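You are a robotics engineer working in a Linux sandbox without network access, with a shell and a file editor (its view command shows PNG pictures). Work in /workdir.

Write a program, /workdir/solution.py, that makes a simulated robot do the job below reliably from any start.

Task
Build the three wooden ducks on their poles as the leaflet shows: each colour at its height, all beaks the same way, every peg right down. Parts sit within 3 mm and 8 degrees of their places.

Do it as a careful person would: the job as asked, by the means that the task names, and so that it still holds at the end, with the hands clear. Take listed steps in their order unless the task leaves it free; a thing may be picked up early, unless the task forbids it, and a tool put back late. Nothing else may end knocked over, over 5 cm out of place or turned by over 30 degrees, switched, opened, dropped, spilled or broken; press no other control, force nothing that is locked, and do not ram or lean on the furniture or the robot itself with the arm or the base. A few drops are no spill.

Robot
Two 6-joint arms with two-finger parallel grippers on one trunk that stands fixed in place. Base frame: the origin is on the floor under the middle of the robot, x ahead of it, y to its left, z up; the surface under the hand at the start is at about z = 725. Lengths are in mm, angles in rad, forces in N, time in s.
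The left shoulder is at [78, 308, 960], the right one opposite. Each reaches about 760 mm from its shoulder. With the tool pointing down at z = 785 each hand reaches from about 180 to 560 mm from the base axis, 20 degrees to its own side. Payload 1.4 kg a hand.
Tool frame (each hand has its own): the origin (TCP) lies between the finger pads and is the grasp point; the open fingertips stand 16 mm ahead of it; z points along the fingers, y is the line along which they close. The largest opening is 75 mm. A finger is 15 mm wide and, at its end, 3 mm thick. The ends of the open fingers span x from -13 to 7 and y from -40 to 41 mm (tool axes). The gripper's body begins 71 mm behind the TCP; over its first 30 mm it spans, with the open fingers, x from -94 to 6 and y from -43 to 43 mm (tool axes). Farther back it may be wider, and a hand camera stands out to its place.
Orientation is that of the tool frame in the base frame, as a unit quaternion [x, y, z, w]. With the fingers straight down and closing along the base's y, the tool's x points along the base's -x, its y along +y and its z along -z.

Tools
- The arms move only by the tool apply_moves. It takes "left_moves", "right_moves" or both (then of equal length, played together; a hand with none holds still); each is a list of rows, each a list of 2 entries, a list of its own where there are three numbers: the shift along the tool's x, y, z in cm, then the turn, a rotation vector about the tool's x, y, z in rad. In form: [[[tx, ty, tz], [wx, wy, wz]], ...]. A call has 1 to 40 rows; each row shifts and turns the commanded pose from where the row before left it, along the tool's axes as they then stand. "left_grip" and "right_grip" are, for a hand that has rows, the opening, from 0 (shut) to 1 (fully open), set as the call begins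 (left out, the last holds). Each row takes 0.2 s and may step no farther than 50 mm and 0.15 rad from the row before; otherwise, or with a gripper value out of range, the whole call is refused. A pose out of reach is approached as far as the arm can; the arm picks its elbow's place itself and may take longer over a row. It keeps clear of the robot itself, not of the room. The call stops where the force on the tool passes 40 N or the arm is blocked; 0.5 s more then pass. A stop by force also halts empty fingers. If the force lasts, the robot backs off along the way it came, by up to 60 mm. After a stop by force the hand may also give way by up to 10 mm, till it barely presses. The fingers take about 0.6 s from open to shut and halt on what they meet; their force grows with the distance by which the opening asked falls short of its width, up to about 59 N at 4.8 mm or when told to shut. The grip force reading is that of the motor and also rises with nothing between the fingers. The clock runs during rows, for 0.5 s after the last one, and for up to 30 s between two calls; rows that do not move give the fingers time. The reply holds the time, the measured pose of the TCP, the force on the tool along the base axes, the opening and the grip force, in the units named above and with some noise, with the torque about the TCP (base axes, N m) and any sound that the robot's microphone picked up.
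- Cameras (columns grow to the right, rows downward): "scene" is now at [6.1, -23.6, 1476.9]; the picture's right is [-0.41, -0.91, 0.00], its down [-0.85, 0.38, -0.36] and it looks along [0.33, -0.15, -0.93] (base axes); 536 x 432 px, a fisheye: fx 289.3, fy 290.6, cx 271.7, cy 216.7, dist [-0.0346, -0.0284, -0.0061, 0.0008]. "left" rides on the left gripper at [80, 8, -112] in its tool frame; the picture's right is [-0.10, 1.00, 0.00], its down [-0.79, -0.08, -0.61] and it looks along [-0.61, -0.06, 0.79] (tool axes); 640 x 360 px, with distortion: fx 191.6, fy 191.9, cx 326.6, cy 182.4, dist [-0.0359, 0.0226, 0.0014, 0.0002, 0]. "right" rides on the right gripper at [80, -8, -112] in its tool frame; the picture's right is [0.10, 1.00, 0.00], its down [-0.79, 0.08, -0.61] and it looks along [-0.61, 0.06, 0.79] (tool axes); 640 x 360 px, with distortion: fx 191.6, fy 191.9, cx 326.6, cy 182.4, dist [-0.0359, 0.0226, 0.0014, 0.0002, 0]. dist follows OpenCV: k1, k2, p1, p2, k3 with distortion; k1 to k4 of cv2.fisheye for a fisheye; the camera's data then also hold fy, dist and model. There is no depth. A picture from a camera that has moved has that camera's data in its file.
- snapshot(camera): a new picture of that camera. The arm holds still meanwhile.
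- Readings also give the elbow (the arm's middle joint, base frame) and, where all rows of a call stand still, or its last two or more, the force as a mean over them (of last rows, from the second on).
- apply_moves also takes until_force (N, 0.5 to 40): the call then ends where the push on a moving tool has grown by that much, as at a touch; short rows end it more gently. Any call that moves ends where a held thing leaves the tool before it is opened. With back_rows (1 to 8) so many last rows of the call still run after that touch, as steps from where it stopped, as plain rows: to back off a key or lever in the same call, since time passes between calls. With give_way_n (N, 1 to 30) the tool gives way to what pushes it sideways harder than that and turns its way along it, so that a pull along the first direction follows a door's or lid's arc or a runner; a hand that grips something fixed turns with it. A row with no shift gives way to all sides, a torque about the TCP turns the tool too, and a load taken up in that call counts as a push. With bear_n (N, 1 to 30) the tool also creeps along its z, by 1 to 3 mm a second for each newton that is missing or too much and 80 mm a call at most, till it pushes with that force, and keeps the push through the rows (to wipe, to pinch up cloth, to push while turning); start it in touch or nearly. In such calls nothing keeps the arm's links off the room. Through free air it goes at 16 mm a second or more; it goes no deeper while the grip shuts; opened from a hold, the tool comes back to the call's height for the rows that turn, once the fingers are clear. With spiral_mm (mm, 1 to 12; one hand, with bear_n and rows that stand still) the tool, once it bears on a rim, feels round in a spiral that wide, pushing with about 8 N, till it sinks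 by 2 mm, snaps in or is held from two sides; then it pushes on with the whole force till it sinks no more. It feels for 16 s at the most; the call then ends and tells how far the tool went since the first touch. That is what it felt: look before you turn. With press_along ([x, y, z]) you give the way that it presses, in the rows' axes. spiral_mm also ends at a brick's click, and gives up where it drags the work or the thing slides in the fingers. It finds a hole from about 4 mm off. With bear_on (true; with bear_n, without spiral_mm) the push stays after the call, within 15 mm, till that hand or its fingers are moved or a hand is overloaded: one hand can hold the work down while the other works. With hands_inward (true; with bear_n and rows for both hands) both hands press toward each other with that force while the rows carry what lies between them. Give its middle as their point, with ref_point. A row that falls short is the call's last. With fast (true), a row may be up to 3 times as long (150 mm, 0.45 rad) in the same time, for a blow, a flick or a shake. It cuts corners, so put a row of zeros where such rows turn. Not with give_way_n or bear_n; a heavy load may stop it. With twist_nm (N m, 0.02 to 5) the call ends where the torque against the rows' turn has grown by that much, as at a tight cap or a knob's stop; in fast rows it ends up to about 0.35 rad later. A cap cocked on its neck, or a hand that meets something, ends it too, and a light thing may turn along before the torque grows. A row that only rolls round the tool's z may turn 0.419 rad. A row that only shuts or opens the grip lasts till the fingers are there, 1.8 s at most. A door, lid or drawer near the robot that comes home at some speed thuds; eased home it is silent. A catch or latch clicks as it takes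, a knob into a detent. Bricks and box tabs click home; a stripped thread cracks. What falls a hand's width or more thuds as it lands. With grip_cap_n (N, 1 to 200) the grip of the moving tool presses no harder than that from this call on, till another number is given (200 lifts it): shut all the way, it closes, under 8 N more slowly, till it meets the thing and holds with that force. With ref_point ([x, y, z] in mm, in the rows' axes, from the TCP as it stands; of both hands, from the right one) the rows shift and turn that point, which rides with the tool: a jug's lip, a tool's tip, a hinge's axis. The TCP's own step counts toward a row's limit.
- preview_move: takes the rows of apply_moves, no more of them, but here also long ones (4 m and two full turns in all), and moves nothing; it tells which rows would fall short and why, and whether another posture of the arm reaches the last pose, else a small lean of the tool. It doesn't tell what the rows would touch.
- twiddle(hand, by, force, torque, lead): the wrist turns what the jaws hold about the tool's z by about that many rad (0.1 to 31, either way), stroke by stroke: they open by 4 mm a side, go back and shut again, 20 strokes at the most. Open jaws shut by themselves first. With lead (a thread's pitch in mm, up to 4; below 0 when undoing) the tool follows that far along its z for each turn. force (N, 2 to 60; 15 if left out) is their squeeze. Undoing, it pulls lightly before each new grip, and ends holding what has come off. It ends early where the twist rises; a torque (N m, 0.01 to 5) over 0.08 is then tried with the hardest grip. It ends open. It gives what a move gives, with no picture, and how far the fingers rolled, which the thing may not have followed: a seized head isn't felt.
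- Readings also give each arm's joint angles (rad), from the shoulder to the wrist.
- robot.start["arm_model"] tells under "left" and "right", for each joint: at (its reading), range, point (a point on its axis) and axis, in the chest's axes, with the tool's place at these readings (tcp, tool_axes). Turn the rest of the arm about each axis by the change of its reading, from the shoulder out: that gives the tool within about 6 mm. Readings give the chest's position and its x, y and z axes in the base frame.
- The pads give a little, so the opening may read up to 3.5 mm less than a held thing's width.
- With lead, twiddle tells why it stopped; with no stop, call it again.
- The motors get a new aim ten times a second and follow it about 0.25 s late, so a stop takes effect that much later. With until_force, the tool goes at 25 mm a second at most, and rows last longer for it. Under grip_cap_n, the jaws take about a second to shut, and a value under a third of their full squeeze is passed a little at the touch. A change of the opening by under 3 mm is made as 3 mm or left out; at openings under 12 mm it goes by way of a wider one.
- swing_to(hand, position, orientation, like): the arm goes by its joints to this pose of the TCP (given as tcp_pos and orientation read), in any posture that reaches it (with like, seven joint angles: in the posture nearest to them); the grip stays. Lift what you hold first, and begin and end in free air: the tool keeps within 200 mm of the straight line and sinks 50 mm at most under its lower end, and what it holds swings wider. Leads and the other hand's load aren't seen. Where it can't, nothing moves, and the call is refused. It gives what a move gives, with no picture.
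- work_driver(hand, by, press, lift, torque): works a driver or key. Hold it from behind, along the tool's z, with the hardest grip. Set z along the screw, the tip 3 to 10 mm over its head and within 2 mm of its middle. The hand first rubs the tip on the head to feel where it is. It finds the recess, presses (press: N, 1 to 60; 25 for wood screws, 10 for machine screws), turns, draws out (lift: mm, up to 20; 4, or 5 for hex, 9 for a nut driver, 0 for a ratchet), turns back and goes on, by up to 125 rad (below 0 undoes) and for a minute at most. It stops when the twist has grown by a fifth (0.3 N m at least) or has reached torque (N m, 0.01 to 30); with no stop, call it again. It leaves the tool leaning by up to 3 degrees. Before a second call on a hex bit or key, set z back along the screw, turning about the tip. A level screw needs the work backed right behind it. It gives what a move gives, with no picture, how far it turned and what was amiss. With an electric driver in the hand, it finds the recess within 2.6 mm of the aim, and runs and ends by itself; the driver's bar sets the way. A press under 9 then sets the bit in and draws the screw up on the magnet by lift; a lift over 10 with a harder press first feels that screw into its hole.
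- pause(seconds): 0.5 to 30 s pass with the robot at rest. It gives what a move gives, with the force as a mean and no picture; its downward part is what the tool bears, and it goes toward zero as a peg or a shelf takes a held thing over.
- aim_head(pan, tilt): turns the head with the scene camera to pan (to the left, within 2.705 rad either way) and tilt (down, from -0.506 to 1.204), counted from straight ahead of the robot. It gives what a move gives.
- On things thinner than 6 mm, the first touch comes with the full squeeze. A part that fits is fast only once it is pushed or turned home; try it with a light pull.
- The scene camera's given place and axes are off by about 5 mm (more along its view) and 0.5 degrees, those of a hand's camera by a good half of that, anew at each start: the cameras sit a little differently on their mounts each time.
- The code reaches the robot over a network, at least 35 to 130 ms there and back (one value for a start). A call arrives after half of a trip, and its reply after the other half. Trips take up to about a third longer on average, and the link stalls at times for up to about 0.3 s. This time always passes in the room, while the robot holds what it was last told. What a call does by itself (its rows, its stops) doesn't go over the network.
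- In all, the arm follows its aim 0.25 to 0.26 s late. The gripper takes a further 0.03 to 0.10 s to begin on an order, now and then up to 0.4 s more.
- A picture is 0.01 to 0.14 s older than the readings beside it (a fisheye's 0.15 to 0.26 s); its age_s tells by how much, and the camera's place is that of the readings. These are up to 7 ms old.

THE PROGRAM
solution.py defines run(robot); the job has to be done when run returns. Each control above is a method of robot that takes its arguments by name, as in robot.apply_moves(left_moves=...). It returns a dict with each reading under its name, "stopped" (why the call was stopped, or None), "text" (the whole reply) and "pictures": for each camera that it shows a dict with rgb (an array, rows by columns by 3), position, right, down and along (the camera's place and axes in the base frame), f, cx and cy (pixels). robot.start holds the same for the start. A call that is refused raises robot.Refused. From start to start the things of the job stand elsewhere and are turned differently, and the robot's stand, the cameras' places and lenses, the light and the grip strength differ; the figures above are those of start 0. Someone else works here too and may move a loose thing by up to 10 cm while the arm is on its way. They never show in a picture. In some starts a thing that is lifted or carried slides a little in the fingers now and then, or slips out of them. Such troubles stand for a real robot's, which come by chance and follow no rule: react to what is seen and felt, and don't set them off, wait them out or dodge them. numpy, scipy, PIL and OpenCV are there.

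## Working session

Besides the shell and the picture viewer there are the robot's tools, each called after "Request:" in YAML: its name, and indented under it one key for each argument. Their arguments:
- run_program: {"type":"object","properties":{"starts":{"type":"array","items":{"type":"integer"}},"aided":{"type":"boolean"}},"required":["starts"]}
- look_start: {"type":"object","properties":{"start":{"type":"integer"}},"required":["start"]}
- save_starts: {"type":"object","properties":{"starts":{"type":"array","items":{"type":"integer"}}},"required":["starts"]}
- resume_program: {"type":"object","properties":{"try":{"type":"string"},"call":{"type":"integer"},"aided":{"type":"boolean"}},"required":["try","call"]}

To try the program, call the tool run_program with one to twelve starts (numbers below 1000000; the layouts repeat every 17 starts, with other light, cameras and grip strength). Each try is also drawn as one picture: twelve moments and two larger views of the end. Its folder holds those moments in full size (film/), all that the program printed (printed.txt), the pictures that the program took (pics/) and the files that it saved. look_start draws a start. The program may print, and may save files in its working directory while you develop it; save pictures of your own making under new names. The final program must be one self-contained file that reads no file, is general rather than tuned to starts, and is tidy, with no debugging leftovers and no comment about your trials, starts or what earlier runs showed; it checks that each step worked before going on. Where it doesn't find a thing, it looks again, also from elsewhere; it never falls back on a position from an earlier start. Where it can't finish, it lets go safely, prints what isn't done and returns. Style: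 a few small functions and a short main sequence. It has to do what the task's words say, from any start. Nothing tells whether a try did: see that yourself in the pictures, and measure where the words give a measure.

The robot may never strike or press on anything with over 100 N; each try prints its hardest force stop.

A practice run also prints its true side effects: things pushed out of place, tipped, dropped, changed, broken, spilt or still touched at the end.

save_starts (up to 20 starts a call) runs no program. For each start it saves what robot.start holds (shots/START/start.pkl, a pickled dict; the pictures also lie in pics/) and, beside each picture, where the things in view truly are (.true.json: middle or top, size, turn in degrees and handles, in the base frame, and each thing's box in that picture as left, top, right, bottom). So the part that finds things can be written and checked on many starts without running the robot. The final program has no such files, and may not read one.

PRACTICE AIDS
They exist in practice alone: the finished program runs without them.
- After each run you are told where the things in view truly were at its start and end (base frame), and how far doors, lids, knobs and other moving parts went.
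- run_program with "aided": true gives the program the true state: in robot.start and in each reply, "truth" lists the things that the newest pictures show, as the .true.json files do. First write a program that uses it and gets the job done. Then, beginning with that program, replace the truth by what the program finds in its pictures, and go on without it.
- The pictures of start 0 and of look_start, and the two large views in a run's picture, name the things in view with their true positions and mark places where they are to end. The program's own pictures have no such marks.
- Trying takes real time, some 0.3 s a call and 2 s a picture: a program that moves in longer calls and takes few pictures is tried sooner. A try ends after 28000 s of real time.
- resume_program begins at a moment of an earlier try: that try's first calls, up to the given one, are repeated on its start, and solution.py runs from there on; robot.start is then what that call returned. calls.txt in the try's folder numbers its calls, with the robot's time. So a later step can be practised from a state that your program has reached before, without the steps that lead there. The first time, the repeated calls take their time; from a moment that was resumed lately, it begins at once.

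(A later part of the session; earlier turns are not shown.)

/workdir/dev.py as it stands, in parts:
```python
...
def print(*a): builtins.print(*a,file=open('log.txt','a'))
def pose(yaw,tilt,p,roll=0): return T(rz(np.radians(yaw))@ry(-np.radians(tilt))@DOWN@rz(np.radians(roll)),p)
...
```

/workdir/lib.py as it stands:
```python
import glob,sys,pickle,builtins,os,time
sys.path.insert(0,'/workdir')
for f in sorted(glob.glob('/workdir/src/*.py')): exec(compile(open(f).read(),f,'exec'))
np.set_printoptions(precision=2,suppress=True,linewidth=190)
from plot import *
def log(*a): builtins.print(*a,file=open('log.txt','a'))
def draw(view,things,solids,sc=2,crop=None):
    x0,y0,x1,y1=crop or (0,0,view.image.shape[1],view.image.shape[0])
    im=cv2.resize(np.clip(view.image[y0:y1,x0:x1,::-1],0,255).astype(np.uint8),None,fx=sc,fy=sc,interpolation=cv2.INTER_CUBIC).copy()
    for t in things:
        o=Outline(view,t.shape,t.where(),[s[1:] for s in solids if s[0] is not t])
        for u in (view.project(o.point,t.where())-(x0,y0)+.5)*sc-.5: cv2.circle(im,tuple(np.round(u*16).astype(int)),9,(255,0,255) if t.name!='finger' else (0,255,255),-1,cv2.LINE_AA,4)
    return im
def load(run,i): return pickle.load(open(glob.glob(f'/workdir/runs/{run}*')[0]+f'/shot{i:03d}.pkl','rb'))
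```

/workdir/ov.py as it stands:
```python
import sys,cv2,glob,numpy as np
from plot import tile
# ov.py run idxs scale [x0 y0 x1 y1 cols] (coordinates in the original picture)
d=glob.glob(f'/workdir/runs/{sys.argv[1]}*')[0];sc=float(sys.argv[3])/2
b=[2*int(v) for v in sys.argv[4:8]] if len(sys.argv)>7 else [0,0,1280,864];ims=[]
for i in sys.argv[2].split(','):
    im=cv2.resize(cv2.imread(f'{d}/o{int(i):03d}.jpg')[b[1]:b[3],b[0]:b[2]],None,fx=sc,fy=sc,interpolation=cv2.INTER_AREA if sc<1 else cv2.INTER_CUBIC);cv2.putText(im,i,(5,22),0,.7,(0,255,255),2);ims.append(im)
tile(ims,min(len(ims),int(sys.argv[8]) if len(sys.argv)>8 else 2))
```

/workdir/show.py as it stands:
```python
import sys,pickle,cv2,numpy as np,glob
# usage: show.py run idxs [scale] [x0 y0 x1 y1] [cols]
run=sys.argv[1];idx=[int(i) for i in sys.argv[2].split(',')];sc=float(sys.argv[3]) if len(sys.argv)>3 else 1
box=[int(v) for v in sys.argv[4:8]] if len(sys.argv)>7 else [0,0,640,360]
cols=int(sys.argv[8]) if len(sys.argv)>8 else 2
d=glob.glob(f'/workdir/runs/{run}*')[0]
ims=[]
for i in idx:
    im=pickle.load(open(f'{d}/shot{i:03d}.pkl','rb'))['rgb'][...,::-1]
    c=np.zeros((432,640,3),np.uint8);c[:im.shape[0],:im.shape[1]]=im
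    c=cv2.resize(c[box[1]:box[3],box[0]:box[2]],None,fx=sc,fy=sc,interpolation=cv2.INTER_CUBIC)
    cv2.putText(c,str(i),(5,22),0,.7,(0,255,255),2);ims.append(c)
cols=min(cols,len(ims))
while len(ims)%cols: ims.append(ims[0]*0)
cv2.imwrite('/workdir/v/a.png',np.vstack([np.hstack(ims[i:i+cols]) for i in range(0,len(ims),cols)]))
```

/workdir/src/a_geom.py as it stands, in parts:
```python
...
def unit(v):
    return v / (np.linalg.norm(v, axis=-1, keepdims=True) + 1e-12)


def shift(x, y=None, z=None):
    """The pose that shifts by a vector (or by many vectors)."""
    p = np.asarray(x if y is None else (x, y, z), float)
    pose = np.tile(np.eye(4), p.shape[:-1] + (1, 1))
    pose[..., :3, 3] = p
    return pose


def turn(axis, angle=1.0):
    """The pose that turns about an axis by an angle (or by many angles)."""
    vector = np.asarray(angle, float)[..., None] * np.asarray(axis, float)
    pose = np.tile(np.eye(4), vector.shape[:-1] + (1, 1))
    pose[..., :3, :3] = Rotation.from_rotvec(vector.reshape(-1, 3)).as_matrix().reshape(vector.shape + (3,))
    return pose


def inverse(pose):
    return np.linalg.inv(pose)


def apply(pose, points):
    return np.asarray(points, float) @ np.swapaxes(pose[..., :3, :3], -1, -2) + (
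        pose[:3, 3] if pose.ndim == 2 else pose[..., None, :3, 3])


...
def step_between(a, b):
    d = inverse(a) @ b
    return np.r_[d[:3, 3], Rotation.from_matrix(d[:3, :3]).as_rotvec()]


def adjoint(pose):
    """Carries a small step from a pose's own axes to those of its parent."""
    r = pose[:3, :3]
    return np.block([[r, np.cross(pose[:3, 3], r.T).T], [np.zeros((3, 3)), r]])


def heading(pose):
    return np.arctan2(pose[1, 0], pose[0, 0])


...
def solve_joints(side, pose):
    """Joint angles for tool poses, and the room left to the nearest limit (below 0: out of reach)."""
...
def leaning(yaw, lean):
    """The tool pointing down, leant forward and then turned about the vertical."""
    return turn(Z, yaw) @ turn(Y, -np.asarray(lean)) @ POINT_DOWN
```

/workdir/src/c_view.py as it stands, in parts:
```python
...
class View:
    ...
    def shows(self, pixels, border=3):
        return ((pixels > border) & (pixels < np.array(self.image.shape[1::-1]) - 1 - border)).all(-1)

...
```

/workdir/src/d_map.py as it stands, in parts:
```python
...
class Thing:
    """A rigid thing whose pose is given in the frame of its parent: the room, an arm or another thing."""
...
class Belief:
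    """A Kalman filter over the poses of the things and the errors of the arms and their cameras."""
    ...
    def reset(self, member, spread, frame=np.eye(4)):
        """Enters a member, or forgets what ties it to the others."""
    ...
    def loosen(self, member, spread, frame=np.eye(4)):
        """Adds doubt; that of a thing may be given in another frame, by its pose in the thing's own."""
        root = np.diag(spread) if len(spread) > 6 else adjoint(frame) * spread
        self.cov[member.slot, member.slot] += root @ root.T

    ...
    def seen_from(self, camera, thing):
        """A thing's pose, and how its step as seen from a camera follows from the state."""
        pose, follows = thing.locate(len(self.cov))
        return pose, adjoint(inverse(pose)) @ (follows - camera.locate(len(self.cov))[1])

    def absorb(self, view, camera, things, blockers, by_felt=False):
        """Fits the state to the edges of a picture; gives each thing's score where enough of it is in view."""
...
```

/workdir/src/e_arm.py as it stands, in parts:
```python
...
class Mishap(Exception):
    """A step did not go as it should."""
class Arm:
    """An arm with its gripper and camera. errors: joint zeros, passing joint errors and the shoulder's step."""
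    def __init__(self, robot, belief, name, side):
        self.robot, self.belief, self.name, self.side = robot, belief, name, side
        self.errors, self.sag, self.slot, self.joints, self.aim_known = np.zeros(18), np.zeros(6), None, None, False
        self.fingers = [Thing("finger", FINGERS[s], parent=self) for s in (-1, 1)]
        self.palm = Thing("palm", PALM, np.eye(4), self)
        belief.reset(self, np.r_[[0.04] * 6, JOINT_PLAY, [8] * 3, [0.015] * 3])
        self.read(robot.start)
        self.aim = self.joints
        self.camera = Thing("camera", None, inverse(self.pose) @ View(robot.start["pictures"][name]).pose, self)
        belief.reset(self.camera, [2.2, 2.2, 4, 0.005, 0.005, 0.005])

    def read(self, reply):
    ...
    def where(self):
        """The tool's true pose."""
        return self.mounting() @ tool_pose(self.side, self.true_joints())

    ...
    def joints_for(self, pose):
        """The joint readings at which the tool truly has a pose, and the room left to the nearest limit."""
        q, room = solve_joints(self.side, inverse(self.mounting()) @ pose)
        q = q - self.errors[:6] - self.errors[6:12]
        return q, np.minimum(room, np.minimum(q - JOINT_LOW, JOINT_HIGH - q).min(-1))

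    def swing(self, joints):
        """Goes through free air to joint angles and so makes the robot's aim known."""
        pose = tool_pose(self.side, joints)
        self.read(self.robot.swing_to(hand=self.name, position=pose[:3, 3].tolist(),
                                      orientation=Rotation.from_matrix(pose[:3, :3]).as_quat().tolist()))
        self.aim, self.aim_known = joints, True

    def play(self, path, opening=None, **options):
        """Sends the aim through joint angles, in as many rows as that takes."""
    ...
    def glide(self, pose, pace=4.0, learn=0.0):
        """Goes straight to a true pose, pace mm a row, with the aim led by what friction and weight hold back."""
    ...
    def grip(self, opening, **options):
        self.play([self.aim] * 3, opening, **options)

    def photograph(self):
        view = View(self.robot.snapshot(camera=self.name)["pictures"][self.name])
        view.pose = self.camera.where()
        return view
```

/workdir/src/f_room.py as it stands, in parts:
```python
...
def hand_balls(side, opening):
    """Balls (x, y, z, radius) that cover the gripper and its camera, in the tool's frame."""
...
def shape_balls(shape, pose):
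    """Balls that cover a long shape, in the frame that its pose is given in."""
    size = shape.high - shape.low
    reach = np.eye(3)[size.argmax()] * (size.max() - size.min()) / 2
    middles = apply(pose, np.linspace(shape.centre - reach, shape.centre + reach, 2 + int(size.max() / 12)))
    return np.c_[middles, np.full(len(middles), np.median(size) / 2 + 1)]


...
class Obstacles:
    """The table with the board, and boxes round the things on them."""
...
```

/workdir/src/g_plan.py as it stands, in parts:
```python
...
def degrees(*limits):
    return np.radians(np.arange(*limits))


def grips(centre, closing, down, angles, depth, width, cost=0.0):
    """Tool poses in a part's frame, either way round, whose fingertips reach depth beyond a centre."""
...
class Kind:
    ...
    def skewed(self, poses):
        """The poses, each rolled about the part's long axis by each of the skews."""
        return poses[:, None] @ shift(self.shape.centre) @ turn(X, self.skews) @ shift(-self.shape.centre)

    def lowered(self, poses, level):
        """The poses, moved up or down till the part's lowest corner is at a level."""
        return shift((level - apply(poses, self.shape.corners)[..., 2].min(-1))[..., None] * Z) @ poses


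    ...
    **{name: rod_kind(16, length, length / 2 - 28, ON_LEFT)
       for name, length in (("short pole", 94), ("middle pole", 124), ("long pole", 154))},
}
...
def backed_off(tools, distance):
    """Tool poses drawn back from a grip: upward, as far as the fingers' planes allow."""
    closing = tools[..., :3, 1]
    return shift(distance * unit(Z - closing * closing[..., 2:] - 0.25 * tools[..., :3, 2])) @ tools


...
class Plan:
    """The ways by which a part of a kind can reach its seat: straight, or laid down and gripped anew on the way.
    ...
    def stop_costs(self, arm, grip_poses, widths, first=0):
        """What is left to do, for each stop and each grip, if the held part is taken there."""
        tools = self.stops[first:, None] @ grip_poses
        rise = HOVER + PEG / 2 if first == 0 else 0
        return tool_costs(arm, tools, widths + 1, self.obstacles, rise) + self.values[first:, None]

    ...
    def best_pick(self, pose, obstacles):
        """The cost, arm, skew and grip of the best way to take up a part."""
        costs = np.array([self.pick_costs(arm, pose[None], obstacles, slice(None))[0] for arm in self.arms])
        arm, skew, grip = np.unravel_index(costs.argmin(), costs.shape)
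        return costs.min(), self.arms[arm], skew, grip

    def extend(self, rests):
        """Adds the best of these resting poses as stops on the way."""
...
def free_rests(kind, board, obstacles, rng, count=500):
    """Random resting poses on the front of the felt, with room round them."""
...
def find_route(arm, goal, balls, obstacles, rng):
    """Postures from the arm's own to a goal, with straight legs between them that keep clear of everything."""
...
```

```bash
cd /workdir; cat > src/h_work.py <<'E'

# ---------------------------------------------------------------- handling the parts

SQUEEZE = 30
IN_GRIP = shift(0, 0, FINGERTIP - 6)
PLAY_IN_HOLE = np.array([0.2, 0.2, 0.15, 0.02, 0.02, 0.04])


def note(*words):
    pass


class Part(Thing):
    def __init__(self, name, kind, pose):
        super().__init__(name, kind.shape, pose)
        self.kind, self.joint = kind, None


class Bench:
    """The robot's two arms and all that it knows about the things before it."""

    def __init__(self, robot):
        self.robot, self.belief, self.rng = robot, Belief(), np.random.default_rng(0)
        self.arms = [Arm(robot, self.belief, "left", 1), Arm(robot, self.belief, "right", -1)]
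        self.felt, self.stand, self.racks, self.parts = None, None, [], []

    def things(self):
        return [self.stand] + self.racks + self.parts

    def obstacles(self, *without):
        return Obstacles(self.felt.where(), [t for t in self.things() if t not in without])

    def blockers(self):
        return ([(t, t.shape, t.where(), -0.05) for t in self.things()]
                + [(t, t.shape, t.where(), 1.0) for arm in self.arms for t in arm.fingers + [arm.palm]])

    def look(self, arm, fingers=False):
        """Takes a picture with an arm's camera, learns from it and gives the scores of the things that it shows."""
        view, fixed = arm.photograph(), [self.felt, self.stand] + self.racks
        link = self.belief.seen_from(arm.camera, self.felt)[1]
        if np.diag(link @ self.belief.cov @ link.T)[3:].max() > 0.012 ** 2:
            self.belief.absorb(view, arm.camera, fixed, self.blockers, by_felt=True)
        self.view = view
        return self.belief.absorb(view, arm.camera, fixed + self.parts + arm.fingers * fingers, self.blockers)

    def held(self, arm):
        return [part for part in self.parts if part.parent is arm]

    def travel(self, arm, joints, opening=None):
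        """Takes an arm to a posture by a clear way, and the other arm out of the way first."""
        for other in self.arms:
            if other is not arm and abs(other.joints - other.parking).max() > 0.2:
                self.follow_route(other, other.parking)
        self.follow_route(arm, joints, opening)

    def follow_route(self, arm, joints, opening=None):
        held = self.held(arm)
        balls = np.vstack([hand_balls(arm.side, max(arm.width, opening or 0))] + [shape_balls(p.shape, p.pose) for p in held])
        route = find_route(arm, joints, balls, self.obstacles(*held), self.rng)
        if not arm.aim_known:
            arm.swing(arm.joints)
        arm.play([q for q in route for _ in range(2)], opening)
        arm.sag *= 0.5
        for part in held:
            self.belief.loosen(part, [0.4, 0.05, 0.4, 0.002, 0.02, 0.002], inverse(part.pose) @ IN_GRIP)

    def reach(self, arm, pose, opening=None):
        self.travel(arm, arm.joints_for(pose)[0], opening)

    def pick(self, arm, part, skew, grip):
        """Grips a part and lifts it."""
        kind = part.kind
        relative, width = kind.skewed(np.eye(4)[None])[0, skew] @ kind.grips[grip], kind.widths[grip]

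        def target(distance):
            return backed_off(part.where() @ relative, distance)

        self.reach(arm, target(APPROACH), width + PICK_MARGIN + SKEW_MARGIN * abs(kind.skews[skew]))
        self.look(arm)
        arm.glide(target(20), learn=0.7)
        self.look(arm)
        for attempt in range(3):
            arm.glide(target(0), learn=0.6)
            self.look(arm)
            miss = step_between(target(0) @ IN_GRIP, arm.where() @ IN_GRIP)
            note("  grasp miss", miss[:3], np.degrees(miss[3:]))
            if np.linalg.norm(miss[:3]) < 2.0 + attempt / 2:
                break
            if attempt < 2:
                arm.glide(target(15))
        before = inverse(arm.where()) @ part.where()
        arm.grip(0, grip_cap_n=SQUEEZE)
        arm.play([arm.aim] * 2)
        note("  width", arm.width, width)
        if not -4.5 < arm.width - width < 2.5:
            raise Mishap(f"the fingers did not close on the {part.name}")
        part.pose, part.parent = squared_up(before, kind, grip), arm
        self.belief.reset(part, [1.0, 0.3, 1.0, 0.012, 0.04, 0.012], inverse(part.pose) @ IN_GRIP)
        if len(kind.twins) > 1:
            self.belief.loosen(part, [0, 0, 0, 0, 0, 0.04])
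        self.look(arm)
        arm.glide(backed_off(arm.where(), APPROACH), pace=6)

    def put_down(self, arm, part, stop, rest):
        """Lays the held part down, so that it comes to lie in a resting pose."""
        self.reach(arm, backed_off(stop @ inverse(part.pose), APPROACH))
        self.look(arm)
        arm.glide(backed_off(stop @ inverse(part.pose), 15), learn=0.7)
        self.look(arm)
        arm.glide(shift(0, 0, -3) @ stop @ inverse(part.pose))
        self.look(arm)
        note("  lowest", apply(part.where(), part.shape.corners)[:, 2].min())
        part.pose, part.parent = rest @ inverse(stop) @ part.where(), None
        part.pose = part.kind.lowered(shift(*(part.pose @ inverse(rest))[:2, 3] * 0, 0) @ rest, FELT_Z)
        self.belief.reset(part, [3, 3, 3, 0.05, 0.05, 0.05])
        self.let_go(arm)

    def let_go(self, arm):
        arm.grip(arm.width + RELEASE_MARGIN)
        arm.glide(backed_off(arm.where(), APPROACH), pace=6)
        self.look(arm)

    def insert(self, arm, part, base, seat, joint):
        """Sets the held part into its seat on a base; joint is where peg and hole meet, in the part's frame."""

        def target(gap):
            return base.where() @ shift(0, 0, PEG + gap) @ seat @ inverse(part.pose)

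        def offset():
            """From the seat to the part, at the joint: the shift, with the gap over the hole as z, and the turn."""
            seated, now = base.where() @ seat, part.where()
            into = base.where()[:3, :3].T
            return (into @ (apply(now, joint) - apply(seated, joint)) - PEG * Z,
                    into @ Rotation.from_matrix(now[:3, :3] @ seated[:3, :3].T).as_rotvec())

        self.reach(arm, target(HOVER))
        self.look(arm)
        for attempt in range(10):
            arm.glide(target(14), learn=0.6 if attempt == 0 else 0)
            if attempt == 0:
                self.look(arm)
            arm.glide(target(2.5), pace=3, learn=0.6)
            self.look(arm)
            miss, twist = offset()
            note("  hover", miss, np.degrees(twist))
            if np.hypot(*miss[:2]) > 1.0 + 0.15 * attempt:
                continue
            arm.glide(target(-7), pace=3)
            self.shaken(base)
            self.look(arm)
            miss, twist = offset()
            note("  peck", miss, np.degrees(twist))
            if miss[2] < -3:
                break
        else:
            raise Mishap(f"the {part.name} does not go in")
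        arm.glide(target(-PEG - 3), pace=3)
        self.shaken(base)
        self.look(arm)
        miss, twist = offset()
        note("  seat", miss, np.degrees(twist), arm.force)
        part.pose, part.parent, part.joint = inverse(base.where()) @ part.where(), base, shift(joint)
        self.belief.reset(part, [1, 1, 2, 0.03, 0.03, 0.05], part.joint)
        self.shaken(base)
        self.let_go(arm)
        miss, twist = offset()
        note("  after", miss, np.degrees(twist))

    def shaken(self, thing):
        """Allows for the play of every joint from a part down to the stand."""
        while thing is not self.stand:
            self.belief.loosen(thing, PLAY_IN_HOLE * 0.5, thing.joint)
            thing = thing.parent
        self.belief.loosen(self.stand, [0.1, 0.1, 0, 0, 0, 0.0005])


def squared_up(pose, kind, grip):
    """A part's pose in the tool's frame, once the closing fingers have turned it flat and pushed it to the middle."""
    closing, middle = kind.grips[grip][:3, 1], apply(kind.grips[grip] @ IN_GRIP, 0 * X)
    if len(kind.twins) > 1:
        closing, middle = unit(pose[1, :3] * (1, 1, 0)), middle * Z
    middle_now = apply(pose, middle)
    squaring = Rotation.align_vectors([Y], [pose[:3, :3] @ closing])[0].as_rotvec()
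    return shift(middle_now * (1, 0, 1)) @ turn(squaring) @ shift(-middle_now) @ pose
E
python3 - <<'E'
s=open('/workdir/src/e_arm.py').read()
s=s.replace("        self.aim = self.joints\n        self.camera","        self.aim = self.joints\n        self.parking = solve_joints(side, shift(220, 480 * side, 1000) @ leaning(0.5 * side, 0))[0]\n        self.camera")
open('/workdir/src/e_arm.py','w').write(s)
E
cat > exp.py <<'E'
import lib
from lib import *
D=np.radians
lib.note=log
class Rec:
    def __init__(s,r): s.r=r;s.start=r.start;s.Refused=r.Refused;s.last=dict(r.start);s.n=0;s.calls=0;s.truth=None
    def __getattr__(s,k):
        def f(**kw):
            o=getattr(s.r,k)(**kw);s.calls+=1
            if o.get('stopped'): log('STOP',k,o['stopped'])
            if k=='snapshot':
                c=kw['camera'];p=dict(o['pictures'][c]);p['read']={k:v for k,v in s.last.items() if k not in('pictures','text')};p['cam']=c;p['truth']=s.truth=o.get('truth')
                pickle.dump(p,open(f'shot{s.n:03d}.pkl','wb'));s.n+=1
            else: s.last.update(o)
            return o
        return f
def pose_from(t,K): return shift(t['centre'])@turn(Z,D(t['yaw']+180))@(ON_LEFT if t['tilt']>80 else UPRIGHT)@shift(-K.shape.centre)
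class W(Bench):
    def __init__(s,robot):
        super().__init__(robot);s.L,s.R=s.arms;s.watch=[]
        for a in s.arms: a.swing(a.joints);a.play([a.parking])
        robot.aim_head(pan=0,tilt=1.1);robot.snapshot(camera='scene');tr=robot.truth
        c=[t for t in tr if 'long pole' in t['name']][0]['centre'];x,y=c[0]+100,c[1]+340
        s.felt=Thing('felt',FELT,shift(x,y,734));s.stand=Thing('stand',STAND,shift(x+10,y,734));s.belief.reset(s.stand,[1,1,.2,.001,.001,.005])
        s.racks=[Thing('rack',RACK,shift(x+dx,y-280,734)) for dx in(-100,-25)]
        for t in tr:
            n=t['name'];k=n if 'pole' in n else n.split()[-1]
            if k not in KINDS: continue
            p=Part(n,KINDS[k],pose_from(t,KINDS[k]));s.belief.reset(p,[1,1,.5,.003,.003,.02] if not t['tilt'] else [2,2,2,.2,.2,.1]);s.parts.append(p)
        for a in s.arms[::-1]:
            for x,y,z,yaw,lean in((330,330,1000,-20,10),(380,150,960,-70,25),(330,200,950,40,5),(330,60,930,-15,35),(450,300,950,-100,20)):
                s.reach(a,shift(x,y*a.side,z)@leaning(D(yaw)*a.side,D(lean)));s.look(a,True)
    def look(s,a,fingers=False):
        b=a.where();sc=super().look(a,fingers)
        log('    shot',s.robot.n-1,a.name[0],a.where()[:3,3]-b[:3,3],' '.join('%s %.2f'%(t.name[:8],k) for t,k in sc.items() if t in s.watch or t is s.felt or t is s.stand))
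        cv2.imwrite(f'o{s.robot.n-1:03d}.jpg',draw(s.view,list(sc),s.blockers()),[1,92]);return sc
    def bring(s,cand,base,seat,joint):
        kind=cand[0].kind
        for trial in range(5):
            ob=s.obstacles(*(cand if len(cand)==1 else []));P=Plan(s.arms,kind,base.where()@seat,ob)
            for lev in range(3):
                (c,arm,sk,g),p=min([(P.best_pick(p.where(),s.obstacles(p)),p) for p in cand],key=lambda b:b[0][0])
                if c<2+2*lev or lev==2: break
                P.extend(free_rests(kind,s.felt.pose,ob,s.rng))
            if not np.isfinite(c): raise Mishap('no plan')
            T=p.where()@kind.grips[g];log('PICK',p.name,arm.name,'cost %.1f lev'%c,lev,'skew',kind.skews[sk],'w',kind.widths[g],'z',T[:3,2],'call',s.robot.calls);s.watch=[p,base];cand=[p]
            s.pick(arm,p,sk,g)
            P.obstacles=s.obstacles(p);G=inverse(p.pose)[None];n=len(kind.twins);w=kind.widths[g]
            costs=P.stop_costs(arm,G,w)[:,0]
            if len(costs)>n: costs[n:]=P.stop_costs(arm,G,w,n)[:,0]
            k=costs.argmin();log('TO',k,'cost %.1f'%costs[k],P.stops[k][:3,3],'z',(P.stops[k]@G[0])[:3,2],'call',s.robot.calls)
            if not np.isfinite(costs[k]): raise Mishap('no stop')
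            if k<n:
                tw=kind.twins[k];s.insert(arm,p,base,seat@tw,apply(inverse(tw),joint));p.flip=tw;return p
            s.put_down(arm,p,P.stops[k],P.rests[k])
DUCKS=(('yellow','long pole',0),('red','short pole',97.2),('blue','middle pole',-97.2))
def build(w,ducks=DUCKS,steps=range(4)):
    top={}
    for step in steps:
        for col,pole,y in ducks:
            k=(pole,'body','neck','head')[step];K=KINDS[k];h=KINDS[pole].shape.high[2];b=top.get(col,w.stand)
            seat,joint=[(shift(0,y,18+h)@turn(Z,np.pi/2),-h*Z),(shift(0,0,h-12)@shift(-np.array(POLE_HOLE)),np.array(POLE_HOLE)),(shift(NECK_HOLE)@shift(0,0,16),-28*Z),(shift(0,0,16),0*Z)][step]
            cand=[p for p in w.parts if p.kind is K and p.joint is None and (k!='body' or col in p.name)]
            p=w.bring(cand,b,seat,joint);top[col]=p
            tw=inverse(p.flip);p.pose=p.pose@tw;p.joint=shift(joint);A=adjoint(p.flip);c=w.belief.cov;c[p.slot]=A@c[p.slot];c[:,p.slot]=c[:,p.slot]@A.T
            for t in w.parts:
                if t.joint is not None and t is p: M=t.where();log('  ->',t.name,apply(M,t.shape.centre),'axis',np.degrees(M[:2,2]),'yaw %.1f'%np.degrees(heading(M)))
    return top
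E
cat > solution.py <<'E'
import sys;sys.path.insert(0,'/workdir')
from exp import *
def run(robot):
    w=W(Rec(robot));w.top=build(w)
    for a in w.arms: w.travel(a,a.parking)
E
python3 -c "import exp"
```

```text
(no output)
```

Request:
run_program:
  starts: [8]
  aided: true

```text
start 8: the program crashed; ended at 546 s after 337 calls; force stops 0; side effects: sotdae neck0 is still touched; picture: runs/014_start8/film.png
truly, at the start (base frame, mm): short pole middle [400.0, -295.0, 783.0], turned -90.0 degrees; red duck body middle [489.0, 284.0, 750.0], turned 175.0 degrees; duck neck middle [359.0, -34.0, 762.0], turned -19.0 degrees; duck head middle [342.0, 242.0, 734.0], turned -100.0 degrees; long pole middle [400.0, -355.0, 813.0], turned -90.0 degrees; yellow duck body middle [384.0, 67.0, 750.0], turned 0.0 degrees; duck neck middle [534.0, -357.0, 762.0], turned -134.0 degrees; duck head middle [359.0, 333.0, 743.0], turned -118.0 degrees; middle pole middle [400.0, -235.0, 798.0], turned -90.0 degrees; blue duck body middle [494.0, 222.0, 750.0], turned -15.0 degrees; duck neck middle [369.0, -432.0, 753.0], turned 27.0 degrees; duck head middle [388.0, 173.0, 743.0], turned 27.0 degrees; walnut stand middle [510.0, -15.0, 749.0], turned -90.0 degrees; duck kit board middle [500.0, -15.0, 736.0], turned -90.0 degrees
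truly, at the end (base frame, mm): short pole middle [510.0, 82.0, 799.0], turned -92.0 degrees; red duck body middle [510.0, 76.0, 850.0], turned -92.0 degrees; duck neck middle [517.0, -78.0, 913.0], turned 87.0 degrees; duck head middle [342.0, 242.0, 734.0], turned -100.0 degrees; long pole middle [510.0, -15.0, 829.0], turned -92.0 degrees; yellow duck body middle [510.0, -21.0, 910.0], turned -92.0 degrees; duck neck middle [511.0, 102.0, 876.0], turned -91.0 degrees; duck head middle [359.0, 333.0, 743.0], turned -118.0 degrees; middle pole middle [511.0, -111.0, 814.0], turned -91.0 degrees; blue duck body middle [513.0, -115.0, 882.0], turned -90.0 degrees; duck neck middle [511.0, 5.0, 936.0], turned 88.0 degrees; duck head middle [388.0, 174.0, 743.0], turned 27.0 degrees; walnut stand middle [510.0, -15.0, 749.0], turned -90.0 degrees; duck kit board middle [500.0, -15.0, 736.0], turned -90.0 degrees; wooden ducks leaflet middle [799.0, 228.0, 858.0], turned -83.0 degrees
truly, parts that move: ginger sweet carton back flap turns from 0 (shut) to 108 (open) degrees: 106 at the start, 106 to 106 on the way, 106 at the end; ginger sweet carton left flap turns from 0 (shut) to 108 (open) degrees: 100 at the start, 100 to 100 on the way, 100 at the end
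Traceback (most recent call last):
  File "solution.py", line 4, in run
    w=W(Rec(robot));w.top=build(w)
                          ~~~~~^^^
  File "/workdir/exp.py", line 64, in build
    p=w.bring(cand,b,seat,joint);top[col]=p
  File "/workdir/exp.py", line 54, in bring
    tw=kind.twins[k];s.insert(arm,p,base,seat@tw,apply(inverse(tw),joint));p.flip=tw;return p
                     ~~~~~~~~^^^^^^^^^^^^^^^^^^^^^^^^^^^^^^^^^^^^^^^^^^^^^
  File "/workdir/src/h_work.py", line 156, in insert
    raise Mishap(f"the {part.name} does not go in")
lib.Mishap: the duck neck does not go in
```

```bash
cd /workdir; grep -v shot runs/014_start8/log.txt | cut -c1-130
```

```text
PICK long pole right cost 0.0 lev 0 skew 0.0 w 16 z [ 0.71 -0.   -0.71] call 27
  grasp miss [0.84 0.14 0.16] [-0.01  0.19 -0.08]
  width 15.0 16
TO 0 cost 0.0 [509.87 -15.11 835.17] z [ 0.71 -0.02 -0.7 ] call 38
  hover [0.2  0.13 2.37] [0.13 0.12 0.05]
  peck [ 0.26 -0.16 -5.69] [0.23 0.02 0.01]
  seat [  0.27   0.25 -11.65] [ 0.13  0.26 -0.06] [0.5 1.1 4.5]
  after [  0.24   0.41 -12.53] [-0.08  0.98 -2.15]
  -> long pole [511.61 -14.71 828.44] axis [ 0.86 -0.  ] yaw 87.9
PICK short pole right cost 0.0 lev 0 skew 0.0 w 16 z [ 0.62  0.35 -0.71] call 51
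  grasp miss [ 0.2  -0.46 -0.1 ] [0.01 0.14 0.05]
  width 15.0 16
TO 0 cost 0.0 [510.04  82.03 805.08] z [ 0.62  0.34 -0.71] call 61
  hover [-0.5  -0.41  3.79] [-0.18  0.06  0.25]
  peck [ 0.44  0.24 -5.3 ] [ 0.05  0.05 -0.  ]
  seat [  0.7    0.53 -11.79] [0.11 0.06 0.08] [0.2 0.5 4.4]
  after [  1.04   0.65 -11.93] [ 0.24 -0.62 -1.1 ]
  -> short pole [510.53  82.35 799.08] axis [-0.76 -0.29] yaw 88.9
PICK middle pole right cost 0.0 lev 0 skew 0.0 w 16 z [ 0.5   0.5  -0.71] call 74
  grasp miss [ 0.81 -1.83 -0.76] [0.07 0.05 0.2 ]
  grasp miss [1.62 0.12 1.26] [-0.06  0.05  0.21]
  width 15.0 16
TO 0 cost 0.0 [ 509.88 -112.53  819.81] z [ 0.5   0.51 -0.7 ] call 87
  hover [ 0.09 -0.4   3.13] [ 0.08  0.11 -0.06]
  peck [-0.07  0.23 -6.31] [-0.16 -0.14  0.19]
  seat [  0.13   0.17 -11.73] [-0.01 -0.33 -0.07] [ 0.4 -0.4  3.9]
  after [ -0.01   0.16 -11.73] [-0.17  0.02  0.9 ]
  -> middle pole [ 510.36 -111.89  814.03] axis [-0.12  0.08] yaw 90.9
PICK yellow duck body left cost 0.5 lev 0 skew 0.0 w 21.8 z [ 0.77  0.01 -0.64] call 100
  grasp miss [ 0.34 -2.36 -0.54] [0.08 0.12 0.17]
  grasp miss [-1.07  0.14 -0.18] [ 0.21 -0.38 -0.03]
  width 21.7 21.8
TO 0 cost 0.1 [510.26 -20.3  900.18] z [-0.02 -0.77 -0.64] call 114
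  hover [ 1.07 -0.2   1.6 ] [ 0.2  -0.12  0.3 ]
  hover [0.68 0.86 0.53] [ 0.19 -0.22  0.12]
  peck [ 0.46 -0.5  -3.64] [-0.4   0.42 -0.32]
  seat [  0.22  -0.54 -11.21] [-1.13  0.74 -0.16] [0.8 0.2 3. ]
  after [ -0.54  -0.4  -12.29] [0.08 2.39 0.46]
  -> yellow duck body [510.13 -24.95 909.85] axis [-0.09  0.58] yaw 89.1
PICK red duck body left cost 1.0 lev 0 skew 0.0 w 21.8 z [ 0.    0.01 -1.  ] call 130
  grasp miss [-2.95 -0.65 -2.41] [ 0.05 -0.68  0.08]
  grasp miss [-1.43 -0.59 -1.85] [ 0.03 -0.33  0.05]
  width 21.7 21.8
TO 0 cost 0.7 [510.23  76.83 840.02] z [ 0.   -0.02 -1.  ] call 143
  hover [0.52 0.74 1.25] [ 0.12 -0.26  0.  ]
  peck [-2.65 -1.71 -2.12] [-0.42  0.73 -0.02]
  hover [-0.71 -0.06  3.59] [-0.15  0.03 -0.02]
  peck [-0.3  -0.07 -5.85] [-0.19  0.16  0.  ]
  seat [ -0.44  -0.4  -13.62] [-0.21  0.03 -0.  ] [ 0.  -0.7  1.5]
  after [-1.54 -0.05 -9.92] [0.78 3.68 0.  ]
  -> red duck body [509.77  75.06 852.41] axis [0.43 3.15] yaw 87.7
PICK blue duck body left cost 2.0 lev 1 skew 0.0 w 21.8 z [ 0.33 -0.08 -0.94] call 161
  grasp miss [ 4.23 -0.52  0.18] [ 0.    0.67 -0.  ]
  grasp miss [-1.36  0.09 -0.26] [-0.09 -0.33 -0.03]
  width 21.7 21.8
TO 3 cost 1.9 [ 392.7  -117.26  736.  ] z [-0.07 -0.34 -0.94] call 174
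  lowest 733.7284795347892
PICK blue duck body right cost 0.5 lev 0 skew 0.0 w 21.8 z [ 0.11  0.48 -0.87] call 183
  grasp miss [ 0.43 -0.17 -0.29] [0.1  0.03 0.16]
  width 21.7 21.8
TO 0 cost 0.2 [ 509.69 -117.43  870.15] z [ 0.01  0.5  -0.87] call 194
  hover [-1.47  0.73  0.57] [ 0.47  0.17 -0.03]
  hover [-0.71  0.94 -1.77] [0.32 0.12 0.07]
  hover [-0.09 -0.43  2.75] [ 0.08 -0.05 -0.16]
  peck [ 0.18  0.22 -6.21] [0.05 0.15 0.07]
  seat [  1.04   0.08 -11.67] [-0.71  0.07  0.24] [2.5 0.4 2.5]
  after [  1.71   0.08 -13.83] [ 0.33 -1.22  0.27]
  -> blue duck body [ 509.8  -115.46  878.21] axis [ 0.34 -1.06] yaw 89.6
PICK duck neck right cost 0.0 lev 0 skew 0.0 w 14 z [ 0.71 -0.04 -0.71] call 213
  grasp miss [ 1.96 -0.08  0.03] [-0.14  0.34  0.33]
  width 12.9 14
TO 2 cost 0.0 [510.76   2.81 939.86] z [ 0.36  0.59 -0.72] call 223
  hover [-0.02 -0.8   3.23] [-0.31 -0.23  0.33]
  peck [-0.4   0.4  -8.22] [0.04 0.25 0.26]
  seat [-0.18  0.13 -9.62] [-1.64 -1.67 -0.01] [2.2 0.1 1.8]
  after [ -0.2    0.11 -10.67] [-2.22 -2.12  1.82]
  -> duck neck [510.68   3.95 935.19] axis [-1.2 -2. ] yaw 90.6
PICK duck neck right cost 0.0 lev 0 skew 0.0 w 14 z [ 0.68  0.19 -0.71] call 236
  grasp miss [-1.66 -2.19  0.52] [ 0.31 -0.07  0.2 ]
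  grasp miss [ 1.75 -0.34 -0.33] [ 0.27 -0.1  -0.01]
  width 12.9 14
TO 0 cost 0.0 [511.39 102.94 879.07] z [ 0.37  0.56 -0.74] call 249
  hover [1.02 1.28 6.56] [0.02 0.   0.32]
  hover [0.93 0.84 1.62] [0.05 0.24 0.38]
  hover [0.35 0.78 1.18] [0.01 0.34 0.07]
  peck [0.57 0.53 0.69] [-0.83 -2.45 -0.29]
  hover [ 0.31 -3.68  0.58] [-0.44 -0.43 -0.13]
  hover [-2.04  1.04  1.18] [0.5  0.52 0.17]
  hover [-1.06  1.06 -2.5 ] [0.34 0.3  0.11]
  peck [ 0.66 -0.66 -5.19] [-0.13  0.22  0.33]
  seat [ 2.49 -1.41 -9.24] [-0.2  -0.75 -0.61] [6.6 5.4 1. ]
  after [  1.99  -1.46 -10.27] [ 0.93 -1.71 -0.16]
  -> duck neck [513.47 105.03 874.92] axis [-0.07  0.23] yaw 87.0
PICK duck neck right cost 0.0 lev 0 skew 0.0 w 14 z [ 0.67 -0.22 -0.71] call 279
  grasp miss [ 2.25 -1.42 -1.1 ] [ 0.21 -0.01 -0.65]
  grasp miss [1.08 0.43 0.51] [ 0.1  -0.03  0.01]
  width 12.9 14
TO 2 cost 0.0 [510.11 -91.26 909.77] z [ 0.01  0.71 -0.7 ] call 292
  hover [-0.94  0.56  3.31] [0.12 0.99 0.14]
  hover [ 2.1   0.61 -0.04] [-0.09  0.16  0.12]
  hover [0.93 1.39 1.15] [0.16 0.25 0.11]
  hover [0.36 0.01 3.47] [-0.02  0.42  0.06]
  peck [-0.37 -0.96 -0.04] [-0.99 -2.52  0.09]
  hover [-1.17 -1.87  3.67] [-0.45 -0.09 -0.03]
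  hover [-0.64 -0.19  4.28] [-0.07  0.19  0.01]
  peck [ 1.29 -0.76 -0.29] [-2.04 -3.26  0.44]
  hover [-0.36 -0.51  1.2 ] [-0.06  0.1   0.04]
  peck [ 4.66 -3.32  0.37] [-1.3  -3.34  0.52]
  hover [ 0.77 -0.95  1.88] [-0.24 -0.08 -0.04]
  peck [ 5.34 -2.31  0.37] [-1.44 -2.75  0.47]
  hover [-0.32 -0.19  2.22] [-0.14 -0.17  0.01]
  peck [ 4.39 -2.32  0.63] [-1.51 -1.72  0.1 ]
  hover [-0.45  0.5   2.65] [0.32 0.16 0.04]
  peck [ 4.32 -2.4   1.23] [-0.41 -0.66  0.89]
```

```bash
cd /workdir; grep -n -A32 "call 292" runs/014_start8/log.txt | grep shot | cut -c1-110 | head -8; N=$(grep -A1 "call 292" runs/014_start8/log.txt | grep -o "shot [0-9]*" | cut -d' ' -f2); python3 ov.py 014 $N,$((N+5)),$((N+6)),$((N+9)) 4 250 130 400 240 2
```

```text
218-    shot 120 r [ 0.57 -2.13 -0.42] felt 0.99 stand 0.95 duck nec 0.58 blue duc 0.78
219-    shot 121 r [ 0.2  -0.97  0.28] felt 0.99 stand 0.81 duck nec 0.61 blue duc 0.84
220-    shot 122 r [-0.01 -0.   -0.  ] felt 0.99 stand 0.84 duck nec 0.59 blue duc 0.83
222-    shot 123 r [-0.69  0.55 -0.32] felt 0.98 stand 0.83 duck nec 0.58 blue duc 0.46
224-    shot 124 r [-0.2   0.97  0.  ] felt 0.98 stand 0.84 duck nec 0.58 blue duc 0.90
226-    shot 125 r [-0.21  0.26 -0.05] felt 0.98 stand 0.90 duck nec 0.58 blue duc 0.84
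228-    shot 126 r [ 0.1  -0.01  0.22] felt 0.99 stand 0.90 duck nec 0.64 blue duc 0.54
230-    shot 127 r [ 0.68 -1.25 -0.49] felt 0.99 stand 0.89 duck nec 0.60 blue duc 0.08
```

View /workdir/v/a.png

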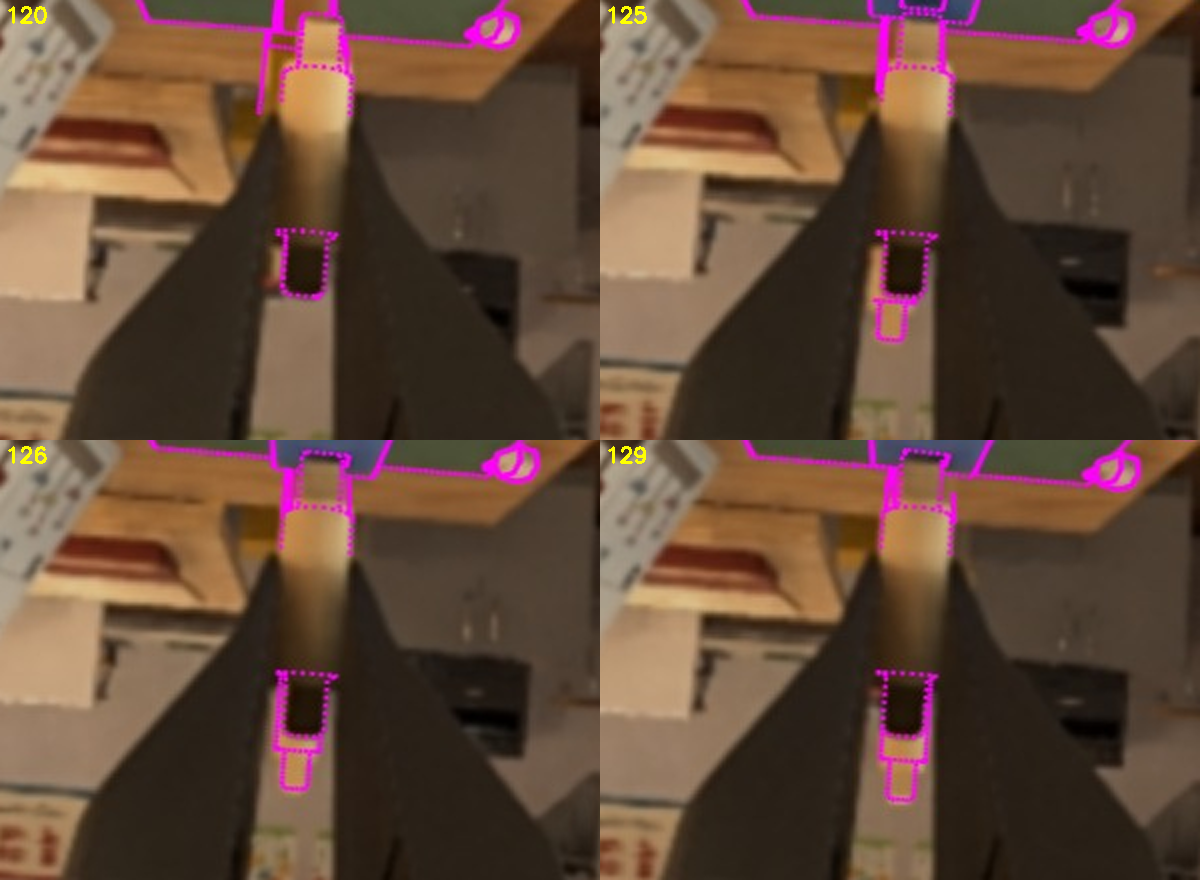

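```bash
cd /workdir; cat ba.py; cat t17.py; python3 show.py 013 $(python3 -c "
import pickle
print(','.join(str(s[0]) for s in pickle.load(open('runs/013_start8/shown.pkl','rb')) if 'neck' in s[2]))") 1.5 220 60 420 240 4
```

```text
from lib import *
def allpts(g): return np.vstack([np.asarray(p,float) for p in g[0]]+[l for l,n in g[1]])
def sens(make,p,names,spacing=1.):
    g=make(p);sh=Shape(*g,spacing=spacing,rounding=p.get('round',0));C=allpts(g)
    dC=np.stack([(allpts(make({**p,k:p[k]+1e-3}))-C)*1e3 for k in names],-1)
    d=C[None]-sh.point[:,None];u=unit(sh.along)[:,None];t=(d*u).sum(2);on=np.linalg.norm(d-t[...,None]*u,axis=2)<1e-4
    a=np.where(on&(t<0),t,-1e9).argmax(1);b=np.where(on&(t>0),t,1e9).argmin(1);r=np.arange(len(a));f=(-t[r,a]/(t[r,b]-t[r,a]))[:,None,None]
    return sh,dC[a]*(1-f)+dC[b]*f
def fit(makes,p,sig,groups,iters=8,rimonly=False,doubt0=1.,extra=None):
    """groups: dict(pose (common frame), prior, sig, obs=[(view,[(make index, rel pose)],blockers)])"""
    names=list(sig);p0=dict(p);p=dict(p);sg=np.array([sig[k] for k in names])
    for it in range(iters):
        S=[sens(m,p,names) for m in makes];n=len(names);H=np.diag(sg**-2.);g=np.array([p0[k]-p[k] for k in names])/sg**2;back=[];sc=[]
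        for G in groups:
            Hg=np.zeros((n+7,n+7));Hg[n+6,n+6]=1;gg=np.zeros(n+7);Hg[n:n+6,n:n+6]=np.diag(np.array(G['sig'],float)**-2);gg[n:n+6]=Hg[n:n+6,n:n+6]@step_between(G['pose'],G['prior'])
            for view,items,bl in G['obs']:
                for k,rel in items:
                    sh,dP=S[k];M=G['pose']@rel;o=Outline(view,sh,M,list(bl)+[(S[j][0],G['pose']@r2,-.05) for j,r2 in items if r2 is not rel])
                    if len(o.index)<8: continue
                    o.match(M,np.diag([1,1,1,1e-4,1e-4,1e-4])*doubt0*.4**it);sc.append(o.score())
                    A=np.c_[np.einsum('ij,ijk->ik',o.rows[:,:3],dP[o.index]),o.rows@adjoint(inverse(rel)),0*o.rim,o.rows,o.rim]
                    if 'round' in names: A[:,names.index('round')]=((o.point-sh.point[o.index])*o.rows[:,:3]).sum(1)/p['round']
                    noise=.35+.25*(o.reach-1.3);w=o.found*o.length/(1+(o.offset/(1.5*noise))**2)**2/noise**2*(o.rim if rimonly else 1)
                    N=A.T@(A*w[:,None]);b=A.T@(w*o.offset);m=n+7;b7=G.get('bias',.12);K=np.linalg.inv(N[m:,m:]+np.diag(np.r_[[b7]*3,[b7/100]*3,.12]**-2.))
                    Hg+=N[:m,:m]-N[:m,m:]@K@N[m:,:m];gg+=b[:m]-N[:m,m:]@K@b[m:]
            K=np.linalg.inv(Hg[n:,n:]);H+=Hg[:n,:n]-Hg[:n,n:]@K@Hg[n:,:n];g+=gg[:n]-Hg[:n,n:]@K@gg[n:];back.append((K@gg[n:],K@Hg[n:,:n]))
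        d=np.linalg.solve(H,g)
        for k,e in zip(names,d): p[k]+=e
        for G,(a,b) in zip(groups,back): G['pose']=G['pose']@step_pose((a-b@d)[:6])
    print('score',np.mean(sc).round(2),np.min(sc).round(2),{k:(round(float(p[k]),2),round(float(s),2)) for k,s in zip(names,np.sqrt(np.diag(np.linalg.inv(H))))})
    return p,[s[0] for s in S]
from t16 import *
prof=[(-11.5,0),(11.5,0),(13,9),(6,19.5),(-5.5,19.5),(-13,9)];beak=[(11,2),(30,4),(30,5),(11,10)]
p={'w':18,'hw':8.7,'round':.6,'bw':10,'bw2':10};sig={'w':.5,'hw':1,'round':.5,'bw':2}
for i,(x,z) in enumerate(prof+beak): p[f'x{i}']=x;p[f'z{i}']=z;sig[f'x{i}']=2;sig[f'z{i}']=2
for k in('z0','z1','x6','x9','z4'): del sig[k]
def mk(p):
    v=[(p[f'x{i}'],p[f'z{i}']) for i in range(10)];v[4]=(v[4][0],v[3][1])
    return [slab(v[:6],p['w']),slab(v[6:],p['bw'])],[(square(0,0,0,p['hw']),-Z)]
up=lambda x,y,yaw,z=734:shift(x,y,z)@turn(Z,D(yaw+180))@shift(-8.5,0,0)
def ly(x,y,yaw,s): return shift(x,y,734)@turn(Z,D(yaw+180))@turn(X,s*np.pi/2)@shift(-8.5,0,-9.7)
def best(run,*a):
    out=[]
    for s in(-1,1):
        g=grp(run,ly(*a,s),LY);sc=[]
        for v,_,bl in g['obs']: o=Outline(v,HEAD,g['pose'],bl);o.match(g['pose'],np.zeros((6,6)));sc.append(o.score())
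        out.append((np.mean(sc),s,g))
    print([o[:2] for o in out]);return max(out)[2]
G=[best('008_start12',332,180,-61),best('008_start12',464,317,-17)]+held('head')[::2]+[grp('006_start8',up(388,173,27),UP),grp('006_start8',up(342,242,-100,725),UP),grp('006_start8',up(359,333,-118),UP),grp('006_start17',up(385,39,131),UP),grp('008_start2',up(395,345,-105,725),UP)]
print([len(g['obs']) for g in G])
fit([mk],p,{'hw':2},G,6,doubt0=2);p,sh=fit([mk],p,sig,G,10,doubt0=.7)
print([step_between(g['prior'],g['pose'])[:3] for g in G])
show(G[:4]+G[-5:-3],sh[0],sc=6,half=40)Traceback (most recent call last):
  File "/workdir/show.py", line 3, in <module>
    run=sys.argv[1];idx=[int(i) for i in sys.argv[2].split(',')];sc=float(sys.argv[3]) if len(sys.argv)>3 else 1
                         ~~~^^^
ValueError: invalid literal for int() with base 10: '1.5'
```

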